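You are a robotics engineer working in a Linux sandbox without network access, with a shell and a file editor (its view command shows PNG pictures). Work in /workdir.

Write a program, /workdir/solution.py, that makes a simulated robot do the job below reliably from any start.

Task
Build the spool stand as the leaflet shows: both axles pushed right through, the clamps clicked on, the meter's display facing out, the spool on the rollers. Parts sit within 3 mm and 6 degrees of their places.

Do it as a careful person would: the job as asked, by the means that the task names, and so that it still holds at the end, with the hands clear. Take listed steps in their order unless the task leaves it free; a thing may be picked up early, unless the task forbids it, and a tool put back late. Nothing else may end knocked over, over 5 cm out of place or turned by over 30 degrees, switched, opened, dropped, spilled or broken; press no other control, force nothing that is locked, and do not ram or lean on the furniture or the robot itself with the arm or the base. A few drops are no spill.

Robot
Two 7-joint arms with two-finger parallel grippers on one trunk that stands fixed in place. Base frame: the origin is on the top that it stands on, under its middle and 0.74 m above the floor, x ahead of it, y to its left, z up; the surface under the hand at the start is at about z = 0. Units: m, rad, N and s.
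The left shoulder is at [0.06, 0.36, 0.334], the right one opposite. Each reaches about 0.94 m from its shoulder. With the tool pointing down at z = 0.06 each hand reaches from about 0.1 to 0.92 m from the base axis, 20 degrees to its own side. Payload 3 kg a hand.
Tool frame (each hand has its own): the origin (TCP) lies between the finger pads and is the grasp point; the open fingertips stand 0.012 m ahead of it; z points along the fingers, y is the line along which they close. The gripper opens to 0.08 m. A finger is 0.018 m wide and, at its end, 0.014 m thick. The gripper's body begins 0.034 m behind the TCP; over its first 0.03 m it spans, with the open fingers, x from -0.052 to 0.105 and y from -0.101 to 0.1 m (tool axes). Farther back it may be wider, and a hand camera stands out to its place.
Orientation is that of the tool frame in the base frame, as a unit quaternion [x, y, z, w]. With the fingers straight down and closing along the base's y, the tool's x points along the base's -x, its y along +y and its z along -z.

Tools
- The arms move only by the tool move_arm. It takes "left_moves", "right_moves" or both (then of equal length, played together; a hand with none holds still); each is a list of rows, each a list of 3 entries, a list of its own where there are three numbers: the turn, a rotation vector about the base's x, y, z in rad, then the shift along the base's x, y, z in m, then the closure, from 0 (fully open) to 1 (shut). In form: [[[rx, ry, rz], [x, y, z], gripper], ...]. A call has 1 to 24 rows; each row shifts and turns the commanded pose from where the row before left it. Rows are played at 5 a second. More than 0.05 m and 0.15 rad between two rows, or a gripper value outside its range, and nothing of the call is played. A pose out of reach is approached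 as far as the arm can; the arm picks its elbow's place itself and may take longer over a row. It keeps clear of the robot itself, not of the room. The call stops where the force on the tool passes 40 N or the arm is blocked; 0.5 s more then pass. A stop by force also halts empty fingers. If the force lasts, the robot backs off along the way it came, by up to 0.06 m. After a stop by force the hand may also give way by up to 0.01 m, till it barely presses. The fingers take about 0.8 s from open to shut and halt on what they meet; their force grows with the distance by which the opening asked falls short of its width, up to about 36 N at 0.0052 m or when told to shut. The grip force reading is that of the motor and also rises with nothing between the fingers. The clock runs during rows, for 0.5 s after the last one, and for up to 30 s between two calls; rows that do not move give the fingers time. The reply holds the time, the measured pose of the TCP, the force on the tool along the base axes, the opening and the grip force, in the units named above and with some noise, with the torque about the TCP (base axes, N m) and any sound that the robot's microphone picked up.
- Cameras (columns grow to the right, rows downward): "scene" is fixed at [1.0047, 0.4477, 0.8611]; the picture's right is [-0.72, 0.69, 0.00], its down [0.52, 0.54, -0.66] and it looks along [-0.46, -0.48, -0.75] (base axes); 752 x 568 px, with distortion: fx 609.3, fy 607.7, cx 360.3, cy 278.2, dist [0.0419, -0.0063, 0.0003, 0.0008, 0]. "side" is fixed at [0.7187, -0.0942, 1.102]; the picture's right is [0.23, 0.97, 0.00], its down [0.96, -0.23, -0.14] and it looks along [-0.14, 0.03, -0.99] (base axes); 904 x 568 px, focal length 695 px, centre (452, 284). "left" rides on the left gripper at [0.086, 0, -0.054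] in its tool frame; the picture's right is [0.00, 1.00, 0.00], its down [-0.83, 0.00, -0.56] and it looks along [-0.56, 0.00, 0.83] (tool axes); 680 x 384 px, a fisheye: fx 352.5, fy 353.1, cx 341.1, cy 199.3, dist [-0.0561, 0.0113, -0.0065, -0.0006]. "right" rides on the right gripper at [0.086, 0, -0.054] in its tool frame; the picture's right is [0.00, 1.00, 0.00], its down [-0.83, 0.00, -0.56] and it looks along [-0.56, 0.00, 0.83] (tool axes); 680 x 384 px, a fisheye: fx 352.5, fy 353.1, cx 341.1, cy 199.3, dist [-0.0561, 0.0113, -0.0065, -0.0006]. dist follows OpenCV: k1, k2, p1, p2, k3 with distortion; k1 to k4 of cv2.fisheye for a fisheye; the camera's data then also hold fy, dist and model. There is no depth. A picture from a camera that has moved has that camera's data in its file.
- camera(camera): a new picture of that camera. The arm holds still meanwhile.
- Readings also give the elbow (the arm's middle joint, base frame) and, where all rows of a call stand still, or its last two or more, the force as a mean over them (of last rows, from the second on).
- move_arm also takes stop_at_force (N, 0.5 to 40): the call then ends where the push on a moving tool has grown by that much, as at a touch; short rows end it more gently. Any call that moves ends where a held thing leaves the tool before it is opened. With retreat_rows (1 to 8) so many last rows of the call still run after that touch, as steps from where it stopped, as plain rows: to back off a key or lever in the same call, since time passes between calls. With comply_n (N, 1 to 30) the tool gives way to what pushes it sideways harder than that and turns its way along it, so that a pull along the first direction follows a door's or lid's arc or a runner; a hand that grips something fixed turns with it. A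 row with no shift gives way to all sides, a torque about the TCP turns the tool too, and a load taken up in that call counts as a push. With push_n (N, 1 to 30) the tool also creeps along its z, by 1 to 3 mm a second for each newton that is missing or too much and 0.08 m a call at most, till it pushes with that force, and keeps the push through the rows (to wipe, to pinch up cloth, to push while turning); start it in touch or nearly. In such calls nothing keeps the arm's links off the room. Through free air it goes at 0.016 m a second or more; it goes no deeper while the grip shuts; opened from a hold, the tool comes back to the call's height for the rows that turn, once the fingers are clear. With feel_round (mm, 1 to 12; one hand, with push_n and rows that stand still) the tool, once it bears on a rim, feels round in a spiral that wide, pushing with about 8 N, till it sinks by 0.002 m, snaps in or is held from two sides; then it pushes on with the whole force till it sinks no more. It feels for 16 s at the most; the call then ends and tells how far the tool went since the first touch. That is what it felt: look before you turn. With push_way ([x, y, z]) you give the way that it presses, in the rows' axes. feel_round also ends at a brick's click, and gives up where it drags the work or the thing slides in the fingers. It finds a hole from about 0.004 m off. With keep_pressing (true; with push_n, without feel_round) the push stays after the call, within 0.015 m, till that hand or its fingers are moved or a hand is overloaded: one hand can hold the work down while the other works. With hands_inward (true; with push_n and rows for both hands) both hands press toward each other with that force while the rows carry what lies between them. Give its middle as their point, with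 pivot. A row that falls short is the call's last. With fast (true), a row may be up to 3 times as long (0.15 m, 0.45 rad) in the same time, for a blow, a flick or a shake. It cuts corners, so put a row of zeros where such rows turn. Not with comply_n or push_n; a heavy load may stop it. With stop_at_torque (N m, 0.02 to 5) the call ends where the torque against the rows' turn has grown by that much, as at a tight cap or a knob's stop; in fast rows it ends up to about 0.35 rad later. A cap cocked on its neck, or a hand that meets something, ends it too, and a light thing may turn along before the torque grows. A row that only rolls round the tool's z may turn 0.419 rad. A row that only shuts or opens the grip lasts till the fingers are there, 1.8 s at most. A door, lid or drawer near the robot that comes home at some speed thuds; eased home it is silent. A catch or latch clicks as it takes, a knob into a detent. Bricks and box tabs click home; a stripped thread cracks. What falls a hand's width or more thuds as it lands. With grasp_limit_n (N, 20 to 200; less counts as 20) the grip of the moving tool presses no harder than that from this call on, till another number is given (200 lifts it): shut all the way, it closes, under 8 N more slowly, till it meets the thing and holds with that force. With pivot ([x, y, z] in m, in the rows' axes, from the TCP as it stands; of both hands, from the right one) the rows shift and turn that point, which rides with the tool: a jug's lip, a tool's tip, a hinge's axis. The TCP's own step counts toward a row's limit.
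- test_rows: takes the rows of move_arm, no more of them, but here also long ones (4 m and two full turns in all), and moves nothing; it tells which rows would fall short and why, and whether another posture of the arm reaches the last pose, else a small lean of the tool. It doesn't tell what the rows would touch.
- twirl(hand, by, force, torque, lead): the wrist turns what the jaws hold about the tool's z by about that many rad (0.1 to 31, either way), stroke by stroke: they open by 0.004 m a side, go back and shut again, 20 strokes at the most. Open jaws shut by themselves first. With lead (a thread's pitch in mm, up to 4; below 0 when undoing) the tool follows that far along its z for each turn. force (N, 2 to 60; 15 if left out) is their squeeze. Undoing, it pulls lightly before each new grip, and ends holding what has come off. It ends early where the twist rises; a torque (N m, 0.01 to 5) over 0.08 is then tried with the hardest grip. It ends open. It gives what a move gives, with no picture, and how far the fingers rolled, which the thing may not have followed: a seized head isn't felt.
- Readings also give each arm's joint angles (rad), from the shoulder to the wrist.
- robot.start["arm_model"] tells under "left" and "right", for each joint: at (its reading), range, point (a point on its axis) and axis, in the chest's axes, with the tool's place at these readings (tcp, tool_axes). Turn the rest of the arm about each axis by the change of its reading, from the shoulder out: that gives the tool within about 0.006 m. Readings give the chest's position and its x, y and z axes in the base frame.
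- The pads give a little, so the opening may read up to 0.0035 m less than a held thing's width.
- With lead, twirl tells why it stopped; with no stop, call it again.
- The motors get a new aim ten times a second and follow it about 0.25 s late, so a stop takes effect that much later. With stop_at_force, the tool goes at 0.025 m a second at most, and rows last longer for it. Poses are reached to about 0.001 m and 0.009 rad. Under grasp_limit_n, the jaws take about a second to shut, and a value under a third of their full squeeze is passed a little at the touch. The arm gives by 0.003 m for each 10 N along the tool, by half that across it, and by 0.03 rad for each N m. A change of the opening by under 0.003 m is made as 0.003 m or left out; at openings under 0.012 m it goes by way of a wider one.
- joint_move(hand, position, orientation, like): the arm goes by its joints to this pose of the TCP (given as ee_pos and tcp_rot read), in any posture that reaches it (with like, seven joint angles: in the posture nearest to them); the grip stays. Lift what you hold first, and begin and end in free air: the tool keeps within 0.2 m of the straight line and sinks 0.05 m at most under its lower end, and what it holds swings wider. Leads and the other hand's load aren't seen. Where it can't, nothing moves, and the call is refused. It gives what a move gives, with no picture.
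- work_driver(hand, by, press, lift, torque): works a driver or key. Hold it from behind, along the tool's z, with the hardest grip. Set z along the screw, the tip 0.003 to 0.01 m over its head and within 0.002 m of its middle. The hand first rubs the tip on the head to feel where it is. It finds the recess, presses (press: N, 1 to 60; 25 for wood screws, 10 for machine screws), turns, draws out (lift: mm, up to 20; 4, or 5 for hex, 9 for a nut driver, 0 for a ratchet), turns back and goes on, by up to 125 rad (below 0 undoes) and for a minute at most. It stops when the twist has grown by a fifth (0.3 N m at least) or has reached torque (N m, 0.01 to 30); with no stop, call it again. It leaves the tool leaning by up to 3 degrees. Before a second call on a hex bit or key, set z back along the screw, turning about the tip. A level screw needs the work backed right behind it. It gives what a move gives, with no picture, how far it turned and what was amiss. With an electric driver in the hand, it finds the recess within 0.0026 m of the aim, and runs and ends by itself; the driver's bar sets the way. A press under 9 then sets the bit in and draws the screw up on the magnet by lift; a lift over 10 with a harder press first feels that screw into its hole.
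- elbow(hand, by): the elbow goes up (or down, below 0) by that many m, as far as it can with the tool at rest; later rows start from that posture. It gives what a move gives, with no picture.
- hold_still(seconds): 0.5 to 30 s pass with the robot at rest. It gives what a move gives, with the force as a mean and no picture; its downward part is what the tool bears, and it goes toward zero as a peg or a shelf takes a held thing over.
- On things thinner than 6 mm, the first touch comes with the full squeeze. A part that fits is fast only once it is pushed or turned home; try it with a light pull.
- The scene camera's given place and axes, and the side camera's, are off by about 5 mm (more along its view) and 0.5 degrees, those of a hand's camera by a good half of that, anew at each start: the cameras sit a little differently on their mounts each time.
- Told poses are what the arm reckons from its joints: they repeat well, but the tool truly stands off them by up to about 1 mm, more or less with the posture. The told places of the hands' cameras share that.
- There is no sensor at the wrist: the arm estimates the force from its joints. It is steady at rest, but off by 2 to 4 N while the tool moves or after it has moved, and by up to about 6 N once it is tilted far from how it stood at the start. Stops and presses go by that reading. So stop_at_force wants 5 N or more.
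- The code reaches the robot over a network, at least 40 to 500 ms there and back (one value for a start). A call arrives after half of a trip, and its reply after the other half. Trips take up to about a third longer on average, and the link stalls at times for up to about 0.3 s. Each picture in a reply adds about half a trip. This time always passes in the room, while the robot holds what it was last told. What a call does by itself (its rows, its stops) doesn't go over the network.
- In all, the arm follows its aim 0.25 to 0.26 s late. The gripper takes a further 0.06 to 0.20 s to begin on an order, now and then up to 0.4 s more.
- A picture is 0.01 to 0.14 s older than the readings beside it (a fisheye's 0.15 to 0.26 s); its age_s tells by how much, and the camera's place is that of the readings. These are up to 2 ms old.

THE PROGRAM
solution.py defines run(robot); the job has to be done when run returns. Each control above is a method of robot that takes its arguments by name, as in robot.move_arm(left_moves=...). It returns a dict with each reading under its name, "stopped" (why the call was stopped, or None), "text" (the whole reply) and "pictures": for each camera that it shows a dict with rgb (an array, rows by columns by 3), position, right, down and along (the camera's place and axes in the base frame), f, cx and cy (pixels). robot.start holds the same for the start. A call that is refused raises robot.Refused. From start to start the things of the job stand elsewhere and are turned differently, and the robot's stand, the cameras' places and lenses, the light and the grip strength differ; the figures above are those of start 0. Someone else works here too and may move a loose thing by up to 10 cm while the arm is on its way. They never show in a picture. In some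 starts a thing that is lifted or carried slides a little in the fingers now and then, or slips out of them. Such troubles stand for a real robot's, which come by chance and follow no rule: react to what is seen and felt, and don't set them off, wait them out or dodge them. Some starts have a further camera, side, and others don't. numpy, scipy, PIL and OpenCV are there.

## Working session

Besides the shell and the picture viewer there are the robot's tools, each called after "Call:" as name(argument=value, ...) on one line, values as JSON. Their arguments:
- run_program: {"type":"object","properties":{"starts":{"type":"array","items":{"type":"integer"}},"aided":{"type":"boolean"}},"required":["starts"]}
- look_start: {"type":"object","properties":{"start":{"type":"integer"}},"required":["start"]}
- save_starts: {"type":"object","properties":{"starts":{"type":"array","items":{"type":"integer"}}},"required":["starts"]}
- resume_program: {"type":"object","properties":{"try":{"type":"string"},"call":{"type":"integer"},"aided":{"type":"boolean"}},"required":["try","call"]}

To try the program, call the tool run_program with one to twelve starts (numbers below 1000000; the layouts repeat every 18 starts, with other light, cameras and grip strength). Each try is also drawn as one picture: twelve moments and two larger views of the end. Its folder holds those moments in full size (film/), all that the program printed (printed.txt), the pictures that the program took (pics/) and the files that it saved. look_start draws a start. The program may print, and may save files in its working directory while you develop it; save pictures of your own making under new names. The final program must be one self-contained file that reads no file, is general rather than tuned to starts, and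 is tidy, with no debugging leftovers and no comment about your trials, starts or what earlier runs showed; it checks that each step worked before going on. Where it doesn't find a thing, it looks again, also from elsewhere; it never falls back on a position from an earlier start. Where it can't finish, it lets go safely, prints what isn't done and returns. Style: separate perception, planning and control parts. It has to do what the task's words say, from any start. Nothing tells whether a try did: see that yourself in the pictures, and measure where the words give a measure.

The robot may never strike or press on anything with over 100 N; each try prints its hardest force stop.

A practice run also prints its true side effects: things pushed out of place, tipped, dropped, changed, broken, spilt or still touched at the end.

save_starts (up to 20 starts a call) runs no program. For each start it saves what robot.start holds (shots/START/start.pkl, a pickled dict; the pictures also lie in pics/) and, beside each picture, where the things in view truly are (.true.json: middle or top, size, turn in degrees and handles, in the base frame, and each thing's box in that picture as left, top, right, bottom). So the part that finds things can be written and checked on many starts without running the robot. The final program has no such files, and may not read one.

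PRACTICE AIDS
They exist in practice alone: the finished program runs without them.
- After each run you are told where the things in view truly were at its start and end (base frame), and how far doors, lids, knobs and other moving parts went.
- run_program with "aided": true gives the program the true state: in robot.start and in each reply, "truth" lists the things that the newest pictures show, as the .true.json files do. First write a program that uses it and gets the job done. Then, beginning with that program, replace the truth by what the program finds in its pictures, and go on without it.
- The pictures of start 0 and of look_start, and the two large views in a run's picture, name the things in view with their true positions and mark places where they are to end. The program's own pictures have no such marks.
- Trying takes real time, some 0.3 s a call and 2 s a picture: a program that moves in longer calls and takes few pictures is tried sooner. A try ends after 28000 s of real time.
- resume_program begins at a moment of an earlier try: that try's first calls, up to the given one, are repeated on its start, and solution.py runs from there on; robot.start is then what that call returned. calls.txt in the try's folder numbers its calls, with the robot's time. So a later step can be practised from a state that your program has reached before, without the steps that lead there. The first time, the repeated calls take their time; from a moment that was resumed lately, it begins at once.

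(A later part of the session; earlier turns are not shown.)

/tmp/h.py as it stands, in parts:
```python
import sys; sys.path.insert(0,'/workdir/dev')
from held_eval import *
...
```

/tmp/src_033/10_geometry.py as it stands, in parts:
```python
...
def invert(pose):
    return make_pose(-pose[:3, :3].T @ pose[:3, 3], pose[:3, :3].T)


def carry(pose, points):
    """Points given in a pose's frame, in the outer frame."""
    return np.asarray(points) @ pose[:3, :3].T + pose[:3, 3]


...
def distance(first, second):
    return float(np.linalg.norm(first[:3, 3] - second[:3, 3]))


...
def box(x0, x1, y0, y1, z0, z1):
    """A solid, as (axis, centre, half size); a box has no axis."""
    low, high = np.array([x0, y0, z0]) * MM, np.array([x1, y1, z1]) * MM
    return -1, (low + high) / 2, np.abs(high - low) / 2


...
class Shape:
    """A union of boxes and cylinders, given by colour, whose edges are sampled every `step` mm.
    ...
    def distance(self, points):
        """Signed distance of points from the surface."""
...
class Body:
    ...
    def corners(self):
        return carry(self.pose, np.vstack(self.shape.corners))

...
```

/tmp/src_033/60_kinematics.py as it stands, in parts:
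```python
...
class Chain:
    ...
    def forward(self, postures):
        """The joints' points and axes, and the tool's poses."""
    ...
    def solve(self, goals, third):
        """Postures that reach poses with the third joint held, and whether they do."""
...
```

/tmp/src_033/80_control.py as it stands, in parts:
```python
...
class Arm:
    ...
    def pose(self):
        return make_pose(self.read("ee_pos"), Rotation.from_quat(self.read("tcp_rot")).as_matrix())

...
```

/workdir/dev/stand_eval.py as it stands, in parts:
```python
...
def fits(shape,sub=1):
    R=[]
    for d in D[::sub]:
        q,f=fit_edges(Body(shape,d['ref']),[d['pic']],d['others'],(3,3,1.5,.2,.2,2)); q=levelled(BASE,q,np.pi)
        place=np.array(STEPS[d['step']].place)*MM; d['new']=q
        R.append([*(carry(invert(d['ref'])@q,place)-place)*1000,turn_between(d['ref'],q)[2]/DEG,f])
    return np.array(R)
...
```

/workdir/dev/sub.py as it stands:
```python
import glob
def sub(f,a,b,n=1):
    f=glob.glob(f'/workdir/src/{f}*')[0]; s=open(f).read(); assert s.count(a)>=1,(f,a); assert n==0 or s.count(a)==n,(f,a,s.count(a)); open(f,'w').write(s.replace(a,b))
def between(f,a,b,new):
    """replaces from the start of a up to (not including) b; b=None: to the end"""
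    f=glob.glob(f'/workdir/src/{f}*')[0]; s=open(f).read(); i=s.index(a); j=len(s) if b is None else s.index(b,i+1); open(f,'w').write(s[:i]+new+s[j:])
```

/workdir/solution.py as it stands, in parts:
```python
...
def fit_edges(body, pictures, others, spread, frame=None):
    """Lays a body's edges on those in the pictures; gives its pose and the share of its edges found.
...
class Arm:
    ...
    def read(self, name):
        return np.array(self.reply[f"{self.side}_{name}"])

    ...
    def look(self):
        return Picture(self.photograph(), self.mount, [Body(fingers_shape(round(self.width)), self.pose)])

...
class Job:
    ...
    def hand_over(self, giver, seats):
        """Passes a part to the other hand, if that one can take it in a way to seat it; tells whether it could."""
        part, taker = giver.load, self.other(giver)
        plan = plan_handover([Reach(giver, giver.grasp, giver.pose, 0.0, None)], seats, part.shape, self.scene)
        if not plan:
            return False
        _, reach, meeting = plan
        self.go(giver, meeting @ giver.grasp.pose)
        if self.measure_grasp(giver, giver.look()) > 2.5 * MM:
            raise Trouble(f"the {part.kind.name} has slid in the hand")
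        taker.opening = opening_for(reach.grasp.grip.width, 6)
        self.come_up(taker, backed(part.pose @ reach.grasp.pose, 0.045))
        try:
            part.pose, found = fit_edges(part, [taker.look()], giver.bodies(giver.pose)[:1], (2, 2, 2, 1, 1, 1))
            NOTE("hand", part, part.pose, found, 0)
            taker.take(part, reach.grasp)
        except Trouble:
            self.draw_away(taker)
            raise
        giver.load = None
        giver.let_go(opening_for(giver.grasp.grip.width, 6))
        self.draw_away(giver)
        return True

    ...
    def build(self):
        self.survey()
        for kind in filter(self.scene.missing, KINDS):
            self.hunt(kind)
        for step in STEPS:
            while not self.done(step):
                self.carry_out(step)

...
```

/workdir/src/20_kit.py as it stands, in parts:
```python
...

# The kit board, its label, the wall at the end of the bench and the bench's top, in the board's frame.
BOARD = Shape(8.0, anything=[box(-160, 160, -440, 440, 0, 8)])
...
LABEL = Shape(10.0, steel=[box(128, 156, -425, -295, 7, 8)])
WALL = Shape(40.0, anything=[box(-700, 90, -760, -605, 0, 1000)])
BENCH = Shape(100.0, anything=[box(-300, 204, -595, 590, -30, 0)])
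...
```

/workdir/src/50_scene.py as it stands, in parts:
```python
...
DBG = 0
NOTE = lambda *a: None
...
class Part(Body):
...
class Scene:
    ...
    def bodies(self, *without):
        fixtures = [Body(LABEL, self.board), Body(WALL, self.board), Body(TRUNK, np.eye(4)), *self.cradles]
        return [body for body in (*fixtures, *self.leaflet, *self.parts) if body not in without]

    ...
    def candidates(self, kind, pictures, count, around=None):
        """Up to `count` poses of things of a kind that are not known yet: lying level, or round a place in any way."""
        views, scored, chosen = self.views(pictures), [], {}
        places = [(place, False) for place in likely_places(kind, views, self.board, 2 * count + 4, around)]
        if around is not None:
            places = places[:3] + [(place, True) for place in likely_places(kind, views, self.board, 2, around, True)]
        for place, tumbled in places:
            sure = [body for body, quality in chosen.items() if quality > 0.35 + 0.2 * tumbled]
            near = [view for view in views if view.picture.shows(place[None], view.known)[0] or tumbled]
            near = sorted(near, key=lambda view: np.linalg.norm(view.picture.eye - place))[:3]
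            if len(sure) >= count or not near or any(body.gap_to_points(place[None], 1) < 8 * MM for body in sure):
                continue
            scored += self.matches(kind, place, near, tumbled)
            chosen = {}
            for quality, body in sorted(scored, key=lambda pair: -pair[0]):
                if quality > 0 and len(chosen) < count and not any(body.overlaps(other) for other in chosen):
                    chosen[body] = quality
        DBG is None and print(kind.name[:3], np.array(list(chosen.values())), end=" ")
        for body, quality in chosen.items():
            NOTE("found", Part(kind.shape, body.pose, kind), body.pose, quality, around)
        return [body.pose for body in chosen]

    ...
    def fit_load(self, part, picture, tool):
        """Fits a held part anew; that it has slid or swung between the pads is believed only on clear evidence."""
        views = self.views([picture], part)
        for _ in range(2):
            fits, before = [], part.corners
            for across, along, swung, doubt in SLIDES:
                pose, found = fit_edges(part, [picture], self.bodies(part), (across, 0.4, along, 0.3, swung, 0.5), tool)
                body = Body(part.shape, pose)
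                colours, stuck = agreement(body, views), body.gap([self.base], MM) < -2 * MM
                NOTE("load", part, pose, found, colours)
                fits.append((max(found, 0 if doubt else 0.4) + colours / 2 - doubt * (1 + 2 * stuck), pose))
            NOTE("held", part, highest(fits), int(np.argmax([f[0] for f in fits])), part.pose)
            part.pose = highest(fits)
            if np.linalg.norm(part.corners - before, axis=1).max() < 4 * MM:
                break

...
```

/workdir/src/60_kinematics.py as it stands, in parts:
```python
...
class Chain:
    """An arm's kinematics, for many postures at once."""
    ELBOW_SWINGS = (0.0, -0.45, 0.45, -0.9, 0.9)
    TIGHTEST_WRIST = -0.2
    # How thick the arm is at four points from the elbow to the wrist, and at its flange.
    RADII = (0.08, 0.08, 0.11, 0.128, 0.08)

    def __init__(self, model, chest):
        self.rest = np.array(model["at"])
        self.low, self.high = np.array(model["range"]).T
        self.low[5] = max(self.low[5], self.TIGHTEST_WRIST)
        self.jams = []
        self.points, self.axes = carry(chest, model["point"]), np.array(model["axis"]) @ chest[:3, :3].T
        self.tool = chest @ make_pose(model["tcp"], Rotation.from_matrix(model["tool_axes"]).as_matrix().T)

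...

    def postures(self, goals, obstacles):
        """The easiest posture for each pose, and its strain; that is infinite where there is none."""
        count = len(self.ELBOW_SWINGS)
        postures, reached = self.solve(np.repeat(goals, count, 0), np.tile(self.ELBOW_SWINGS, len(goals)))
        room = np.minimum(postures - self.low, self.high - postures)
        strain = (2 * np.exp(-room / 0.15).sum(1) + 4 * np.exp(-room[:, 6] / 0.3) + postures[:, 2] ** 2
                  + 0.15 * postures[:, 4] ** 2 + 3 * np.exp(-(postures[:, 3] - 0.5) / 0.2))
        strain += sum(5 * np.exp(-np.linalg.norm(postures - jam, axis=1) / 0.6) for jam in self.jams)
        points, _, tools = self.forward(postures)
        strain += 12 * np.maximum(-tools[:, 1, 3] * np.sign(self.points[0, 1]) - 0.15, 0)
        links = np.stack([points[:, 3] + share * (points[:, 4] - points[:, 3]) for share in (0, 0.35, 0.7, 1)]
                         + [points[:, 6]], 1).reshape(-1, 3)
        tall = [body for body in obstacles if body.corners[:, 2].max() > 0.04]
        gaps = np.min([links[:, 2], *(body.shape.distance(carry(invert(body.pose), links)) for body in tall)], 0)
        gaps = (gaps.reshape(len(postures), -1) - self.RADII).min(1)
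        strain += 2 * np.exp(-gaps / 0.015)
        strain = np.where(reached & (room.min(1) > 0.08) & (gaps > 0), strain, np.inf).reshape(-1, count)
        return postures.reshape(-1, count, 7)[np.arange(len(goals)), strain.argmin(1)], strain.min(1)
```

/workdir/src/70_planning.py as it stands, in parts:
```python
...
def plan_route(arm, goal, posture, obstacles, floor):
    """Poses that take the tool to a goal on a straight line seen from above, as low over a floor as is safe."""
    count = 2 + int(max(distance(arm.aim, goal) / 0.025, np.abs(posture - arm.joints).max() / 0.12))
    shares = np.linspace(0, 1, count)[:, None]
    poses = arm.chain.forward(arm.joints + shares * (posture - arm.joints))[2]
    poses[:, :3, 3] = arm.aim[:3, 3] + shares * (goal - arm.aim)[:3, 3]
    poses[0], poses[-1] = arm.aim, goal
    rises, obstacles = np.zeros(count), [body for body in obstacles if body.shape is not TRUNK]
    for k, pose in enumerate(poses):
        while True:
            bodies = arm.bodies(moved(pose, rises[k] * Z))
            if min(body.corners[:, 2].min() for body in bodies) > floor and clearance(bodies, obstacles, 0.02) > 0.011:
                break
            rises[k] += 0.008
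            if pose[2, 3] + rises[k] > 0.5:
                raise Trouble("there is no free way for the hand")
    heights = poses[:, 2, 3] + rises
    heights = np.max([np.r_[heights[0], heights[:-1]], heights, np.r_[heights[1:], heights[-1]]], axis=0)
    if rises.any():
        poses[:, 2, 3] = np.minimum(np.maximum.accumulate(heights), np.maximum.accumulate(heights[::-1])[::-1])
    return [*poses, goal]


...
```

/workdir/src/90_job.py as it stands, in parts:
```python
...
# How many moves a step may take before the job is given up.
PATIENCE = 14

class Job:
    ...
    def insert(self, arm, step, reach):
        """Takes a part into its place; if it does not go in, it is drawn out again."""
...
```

```bash
cd /workdir; export OMP_NUM_THREADS=1; cat > /tmp/e.py <<'E'
import sys; sys.path.insert(0,'/workdir/dev')
from sub import *
sub('20','''# The kit board, its label, the wall at the end of the bench and the bench's top, in the board's frame.''',
'''# The kit board, its label, the wall at the end of the bench with its bins, and the bench's top, in the board's frame.''')
sub('20','WALL = Shape(40.0, anything=[box(-700, 90, -760, -605, 0, 1000)])','WALL = Shape(40.0, anything=[box(-700, 90, -760, -605, 0, 1000), box(-700, -90, -605, -510, 398, 530)])')
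sub('60','''    # How thick the arm is at four points from the elbow to the wrist, and at its flange.
    RADII = (0.08, 0.08, 0.11, 0.128, 0.08)
''','''    # How thick the arm is at four points from the elbow to the wrist, beside the wrist and at the flange.
    RADII = (0.1, 0.08, 0.1, 0.095, 0.085, 0.08)
''')
sub('60','''    def postures(self, goals, obstacles):''','''    def gaps(self, postures, obstacles):
        """How far the arm keeps from the bench and from obstacles in each posture."""
        points, axes, _ = self.forward(postures)
        forearm = [points[:, 3] + share * (points[:, 4] - points[:, 3]) for share in (0, 0.35, 0.7, 1)]
        links = np.stack([*forearm, points[:, 4] + 0.05 * axes[:, 5], points[:, 6]], 1).reshape(-1, 3)
        tall = [body for body in obstacles if body.corners[:, 2].max() > 0.04]
        gaps = np.min([links[:, 2], *(body.shape.distance(carry(invert(body.pose), links)) for body in tall)], 0)
        return (gaps.reshape(len(postures), -1) - self.RADII).min(1)

    def postures(self, goals, obstacles):''')
between('60','''        points, _, tools = self.forward(postures)''','''        strain += 2 * np.exp(-gaps''','''        strain += 12 * np.maximum(-np.repeat(goals[:, 1, 3], count) * np.sign(self.points[0, 1]) - 0.15, 0)
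        gaps = self.gaps(postures, obstacles)
''')
sub('70','''    """Poses that take the tool to a goal on a straight line seen from above, as low over a floor as is safe."""''',
'''    """Poses that take the tool straight to a goal, but clear of the wall and as low over a floor as is safe."""''')
sub('70','''    poses = arm.chain.forward(arm.joints + shares * (posture - arm.joints))[2]
''','''    postures = arm.joints + shares * (posture - arm.joints)
    poses = arm.chain.forward(postures)[2]
''')
sub('70','''    poses[0], poses[-1] = arm.aim, goal
''','''    wall = next(body for body in obstacles if body.shape is WALL)
    for _ in range(3):
        postures, reached = arm.chain.solve(poses, postures[:, 2])
        poses[:, :3, 3] += np.outer(np.maximum(-arm.chain.gaps(postures, [wall]), 0) * reached, wall.pose[:3, 1])
    poses[0], poses[-1] = arm.aim, goal
''')
sub('90','PATIENCE = 14','PATIENCE = 20')
E
python /tmp/e.py; cat dev/held_eval.py | head -40; cat /tmp/h.py; cat dev/t_plan.py | head -40
```

```text
"""re-runs fit_load on logged in-hand pictures"""
import sys; sys.path.insert(0,'/workdir/dev')
import load
from load import *
from notes import picture_at
import os
def dataset():
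    if os.path.exists('/tmp/helds.pkl'): return pickle.load(open('/tmp/helds.pkl','rb'))
    H=[]
    S={(d['run'],d['i']):d for d in pickle.load(open('/tmp/stands.pkl','rb'))}
    for run in dict.fromkeys(r for r,_ in S):
        log,notes=runlog(run); first={}
        for n in notes:
            if n[1]=='held': first.setdefault(n[0],n)
        board=[n for n in notes if n[1]=='state'][0][5]['board']
        for i,n in first.items():
            if (run,i) not in S: continue
            m=carry(n[3],KIND[n[2]].shape.middle); T=[t for t in log[i][2]['truth'] if kind_of(t)==n[2]]
            if not T: continue
            t=min(T,key=lambda t:np.linalg.norm(t['centre']-m))
            if np.linalg.norm(t['centre']-m)<0.02: H.append(dict(S[run,i],kind=n[2],prior=n[5],truth=t,board=board))
    pickle.dump(H,open('/tmp/helds.pkl','wb')); return H
H=dataset()
def refit(d):
    p=Picture.__new__(Picture); p.__dict__.update(d['pic']); p.rgb=p.rgb.astype(np.float32); p.screens=[Body(fingers_shape(d['width']),d['tool'])]
    s=Scene.__new__(Scene); s.board=d['board']; s.leaflet=[]; k=KIND[d['kind']]
    part=Part(k.shape,d['prior'],k,held=True)
    s.parts=[Part(BASE.shape,d['fit'],BASE),part]+[Part(STEPS[j].kind.shape,d['fit']@make_pose(np.array(STEPS[j].place)*MM),STEPS[j].kind,STEPS[j]) for j in d['seated']]
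    s.fit_load(part,p,d['tool'])
    tilt=np.degrees(np.arccos(abs(part.pose[2,1]))) if k.round else np.degrees(np.arccos(part.pose[2,2]))
    tt=d['truth'].get('tilt',0); tt=min(tt,180-tt) if k.round else tt
    return [*((part.middle-d['truth']['centre'])*1000@d['tool'][:3,:3]),tilt-tt]
def evaluate(name,kinds=None):
    from multiprocessing import Pool
    D=[d for d in H if not kinds or d['kind'] in kinds]
    with Pool(2) as pool: E=np.array(pool.map(refit,D))
    K=np.array([d['kind'] for d in D]); print(name)
    for k in dict.fromkeys(K):
        e=E[K==k]; bad=[(d['run'][-2:],d['i'],*np.round(x[[0,2,3]]).astype(int).tolist()) for d,x in zip(D,E) if d['kind']==k and (np.hypot(x[0],x[2])>3 or 3<abs(x[3])<80)]
        print('  %-9s'%k,len(e),'mean',np.round(e.mean(0)[:3],1),'sd',np.round(e.std(0)[:3],1),' '.join(str(b).replace(' ','').replace("'",'') for b in bad))
import sys; sys.path.insert(0,'/workdir/dev')
from held_eval import *
evaluate(sys.argv[1])
"""t_plan.py [kinds] : planning-level simulation of recoveries from every way of lying"""
import sys; sys.path.insert(0,'/workdir/dev')
from load import *
from desc import desc
RUN='026_start27'
log,notes=runlog(RUN)
ends={}
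for n in notes:
    if n[1]=='state': ends[n[4]]=n[0]
FIRST={'cartridge':0,'cheek':2,'bearing':5,'roller':8,'axle':10,'clamp':12,'guide':13,'meter':14,'spool':15}
def short(r): g=r.grasp.grip; return '%s%s%d%s/%d'%(r.arm.side[0],'XYZ'[np.abs(g.axis).argmax()],g.width,tuple(g.spot),tilt(r.tool)/DEG)
def sim(name,up,yaw,xy):
    k=FIRST[name]; job,_=job_at(RUN,ends[k-1] if k else [n[0] for n in notes if n[1]=='state'][0]); step=STEPS[k]; s=job.scene; kind=KIND[name]
    for a in job.arms: a.load=None
    part=min(s.loose(kind),key=lambda p:distance(p.pose,s.seat(step))); part.held=False
    R=turn(yaw*Z)@turn(swing(unit(up),Z)); b=Body(kind.shape,make_pose(np.r_[xy,0]-R@kind.shape.middle,R))
    part.pose=moved(b.pose,(s.ground(b.middle)-b.corners[:,2].min())*Z)
    if part.gap(s.bodies(part),0.01)<1*MM: return None
    out=[]
    for _ in range(5):
        reach=job.plan_pick(part,step)
        if not reach: return False,out+['NO PICK']
        arm=reach.arm; arm.load,arm.grasp,part.held=part,reach.grasp,True; out.append(short(reach))
        if plan_seat(arm,step,s): return True,out
        seats=seat_reaches(job.arms,part,step,s)
        r=len(part.rests)<3 and plan_rest(arm,part,arm.grasp,s,seats)
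        if not r:
            p=plan_handover([Reach(arm,arm.grasp,arm.pose,0.0,None)],seats,part.shape,s)
            if p: return True,out+['hand',short(p[1])]
            r=plan_rest(arm,part,arm.grasp,s); out.append('any')
            if not r: return False,out+['NO REST']
        out.append('rest'); part.pose=r.tool@invert(arm.grasp.pose); part.pose=moved(part.pose,(BOARD_TOP-part.corners[:,2].min())*Z); part.rests+=(part.middle,); part.held=False; arm.load=None
    return False,out
if __name__=='__main__':
    rng=np.random.default_rng(1); N=int(sys.argv[1])
    for name in sys.argv[2:] or FIRST:
        kind=KIND[name]
        for up in kind.rests:
            res=[]; t=time.time()
            while len(res)<N:
```

```bash
cd /workdir; export OMP_NUM_THREADS=1; ls /tmp/helds.pkl /tmp/stands.pkl; time python /tmp/h.py before | cut -c1-250; python - <<'E'
import sys; sys.path.insert(0,'/workdir/dev')
from sub import *
sub('50','''                fits.append((max(found, 0 if doubt else 0.4) + colours / 2 - doubt * (1 + 2 * stuck), pose))''',
'''                found = np.clip(found, 0 if doubt else 0.4, 1.05 - doubt)
                fits.append((found + colours / 2 - doubt * (1 + 2 * stuck), pose))''')
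E
python /tmp/h.py after | cut -c1-250
```

```text
/tmp/helds.pkl
/tmp/stands.pkl
before
  cartridge 29 mean [ 0.3 -0.1 -0.3] sd [0.9 0.6 1.1] (20,35,1,1,4) (27,33,1,-3,5) (34,39,0,0,3) (42,37,1,1,3) (44,37,1,1,-5) (46,40,1,1,4)
  cheek     50 mean [ 0.1  0.2 -0.5] sd [0.6 0.8 0.6] 
  bearing   102 mean [-0.3 -0.1 -0.4] sd [1.3 0.7 1.2] (24,93,7,-8,1) (24,100,-3,2,0) (24,121,-3,2,1) (24,162,-4,2,1) (34,143,0,-4,1) (41,127,-1,-3,1) (42,176,-3,1,1) (45,157,-4,2,1)
  roller    60 mean [-0.8 -0.   0. ] sd [0.7 0.4 0.8] (34,211,-3,-1,0) (34,216,-3,-1,-2)
  axle      50 mean [-1.2  0.1  0.4] sd [1.3 0.6 1. ] (23,293,-6,7,-5) (34,232,-4,0,0) (34,251,-3,0,0) (34,268,-4,0,0) (34,278,-4,0,0)
  clamp     36 mean [-0.4 -0.2  0.5] sd [0.5 0.6 0.6] 
  guide     24 mean [-0.8  0.2  0. ] sd [0.6 0.9 0.5] 
  meter     31 mean [-0.3 -0.2 -0.6] sd [1.1 0.6 0.8] (20,388,-4,2,-3) (23,395,0,-2,-3) (44,393,-1,0,-4) (45,360,-1,0,-5) (46,552,-1,0,-4)
  spool     20 mean [-0.5 -0.  -0.1] sd [0.5 0.4 0.5] 
after
  cartridge 29 mean [ 0.3 -0.1 -0.3] sd [0.9 0.6 1.1] (20,35,1,1,4) (27,33,1,-3,5) (34,39,0,0,3) (42,37,1,1,3) (44,37,1,1,-5) (46,40,1,1,4)
  cheek     50 mean [ 0.1  0.2 -0.5] sd [0.6 0.8 0.6] 
  bearing   102 mean [-0.3 -0.1 -0.4] sd [1.2 0.7 1.1] (24,93,7,-8,1) (24,100,-3,2,0) (24,121,-3,2,1) (24,162,-4,2,1) (34,143,0,-4,1) (41,127,-1,-3,1)
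  roller    60 mean [-0.8 -0.   0. ] sd [0.7 0.4 0.8] (34,211,-3,-1,0) (34,216,-3,-1,-2)
  axle      50 mean [-1.1  0.1  0.3] sd [1.1 0.6 0.4] (34,232,-4,0,0) (34,251,-3,0,0) (34,268,-4,0,0) (34,278,-4,0,0)
  clamp     36 mean [-0.4 -0.2  0.5] sd [0.5 0.6 0.6] 
  guide     24 mean [-0.8  0.2  0. ] sd [0.6 0.9 0.5] 
  meter     31 mean [-0.3 -0.2 -0.6] sd [1.1 0.6 0.8] (20,388,-4,2,-3) (23,395,0,-2,-3) (44,393,-1,0,-4) (45,360,-1,0,-5) (46,552,-1,0,-4)
  spool     20 mean [-0.5 -0.  -0.1] sd [0.5 0.4 0.5] 
real	0m55.313s
user	1m39.085s
sys	0m4.543s
```

```bash
cd /workdir; export OMP_NUM_THREADS=1; cat > /tmp/e.py <<'E'
import sys,re; sys.path.insert(0,'/workdir/dev')
from sub import *
s=open('/workdir/src/50_scene.py').read()
s=re.sub(r'^\s*DBG.*\n','',s,flags=re.M) if 0 else ''.join(l for l in s.splitlines(True) if not l.strip().startswith('DBG'))
s=s.replace('''        for body, quality in chosen.items():
            NOTE("found", Part(kind.shape, body.pose, kind), body.pose, quality, around)
''','''        NOTE and [NOTE("found", Part(kind.shape, body.pose, kind), body.pose, quality, around) for body, quality in chosen.items()]
''')
open('/workdir/src/50_scene.py','w').write(s)
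sub('90','''            part.pose, found = fit_edges(part, [taker.look()], giver.bodies(giver.pose)[:1], (2, 2, 2, 1, 1, 1))
            NOTE("hand", part, part.pose, found, 0)''','''            part.pose, _ = fit_edges(part, [taker.look()], giver.bodies(giver.pose)[:1], (2, 2, 2, 1, 1, 1))
            NOTE("hand", part, part.pose, _, 0)''')
E
python /tmp/e.py; cat > dev/build.sh <<'E'
#!/bin/bash
# build.sh [final]  : concatenates src/*.py (+ dev hooks unless 'final') into solution.py
cd /workdir
if [ "$1" = final ]; then cat src/*.py | grep -v '^ *NOTE' > solution.py
else cat src/*.py dev/hooks.py ${1:+dev/$1} > solution.py; fi
python -m py_compile solution.py && wc -l solution.py
E
dev/build.sh final; grep -n "NOTE\|DBG" solution.py; awk 'length>120' solution.py | wc -l; python -m pyflakes solution.py 2>&1 | head; cat dev/hooks.py; dev/build.sh
```

```text
2178 solution.py
15
python3.13: No module named pyflakes


# ---- development hooks (not part of the final program)
import pickle as _pk, traceback as _tb, time as _tm
_LOG = []; _NOTES = []
def _pack(r):
    r = dict(r)
    r["pictures"] = {k: dict(v, rgb=cv2.imencode(".png", np.asarray(v["rgb"]), [cv2.IMWRITE_PNG_COMPRESSION, 1])[1]) for k, v in (r.get("pictures") or {}).items()}
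    return r
class _Rec:
    def __init__(s, robot):
        s._r = robot; s.start = robot.start; s.Refused = robot.Refused; _LOG.append(("start", {}, _pack(robot.start)))
    def __getattr__(s, n):
        def f(**k):
            r = getattr(s._r, n)(**k); _LOG.append((n, k, _pack(r))); return r
        return f
def NOTE(what, part, pose, a, b):
    _NOTES.append((len(_LOG) - 1, what, part and part.kind.name, None if pose is None else pose.copy(), a, b))
_run = run
def run(robot):
    t = _tm.process_time()
    try: _run(_Rec(robot))
    except Exception: print(_tb.format_exc()[-900:])
    finally:
        _pk.dump((_LOG, _NOTES), open("log.pkl", "wb"))
        print("calls", len(_LOG) - 1, "pics", sum(c[0] == "camera" for c in _LOG), "cpu %.0f" % (_tm.process_time() - t))
_work_on = Job.advance
def _state(job):
    s = job.scene
    return dict(board=s.board, leaflet=[b.pose for b in s.leaflet], parked=[a.parked for a in job.arms],
                parts=[(p.kind.name, p.pose.copy(), p.step and STEPS.index(p.step), p.held, p.display_seen) for p in s.parts],
                arms=[({k: v for k, v in a.reply.items() if k.startswith(a.side)}, a.aim, a.opening, a.mount, a.load and s.parts.index(a.load),
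                       a.load and (a.grasp.pose, next(i for i, g in enumerate(a.load.kind.grips) if g is a.grasp.grip))) for a in job.arms])
_BEGAN = {}; _SAID = set()
def print(*a, _p=print):
    if a not in _SAID: _p(*a)
    _SAID.add(a)
def _w(job, step):
    if len(_LOG) - _BEGAN.setdefault(step, len(_LOG)) > 260: raise Exception("dev: too many calls in step %d" % STEPS.index(step))
    try: _work_on(job, step)
    finally: _NOTES.append((len(_LOG) - 1, "state", None, None, STEPS.index(step), _state(job)))
Job.advance = _w
2236 solution.py
```

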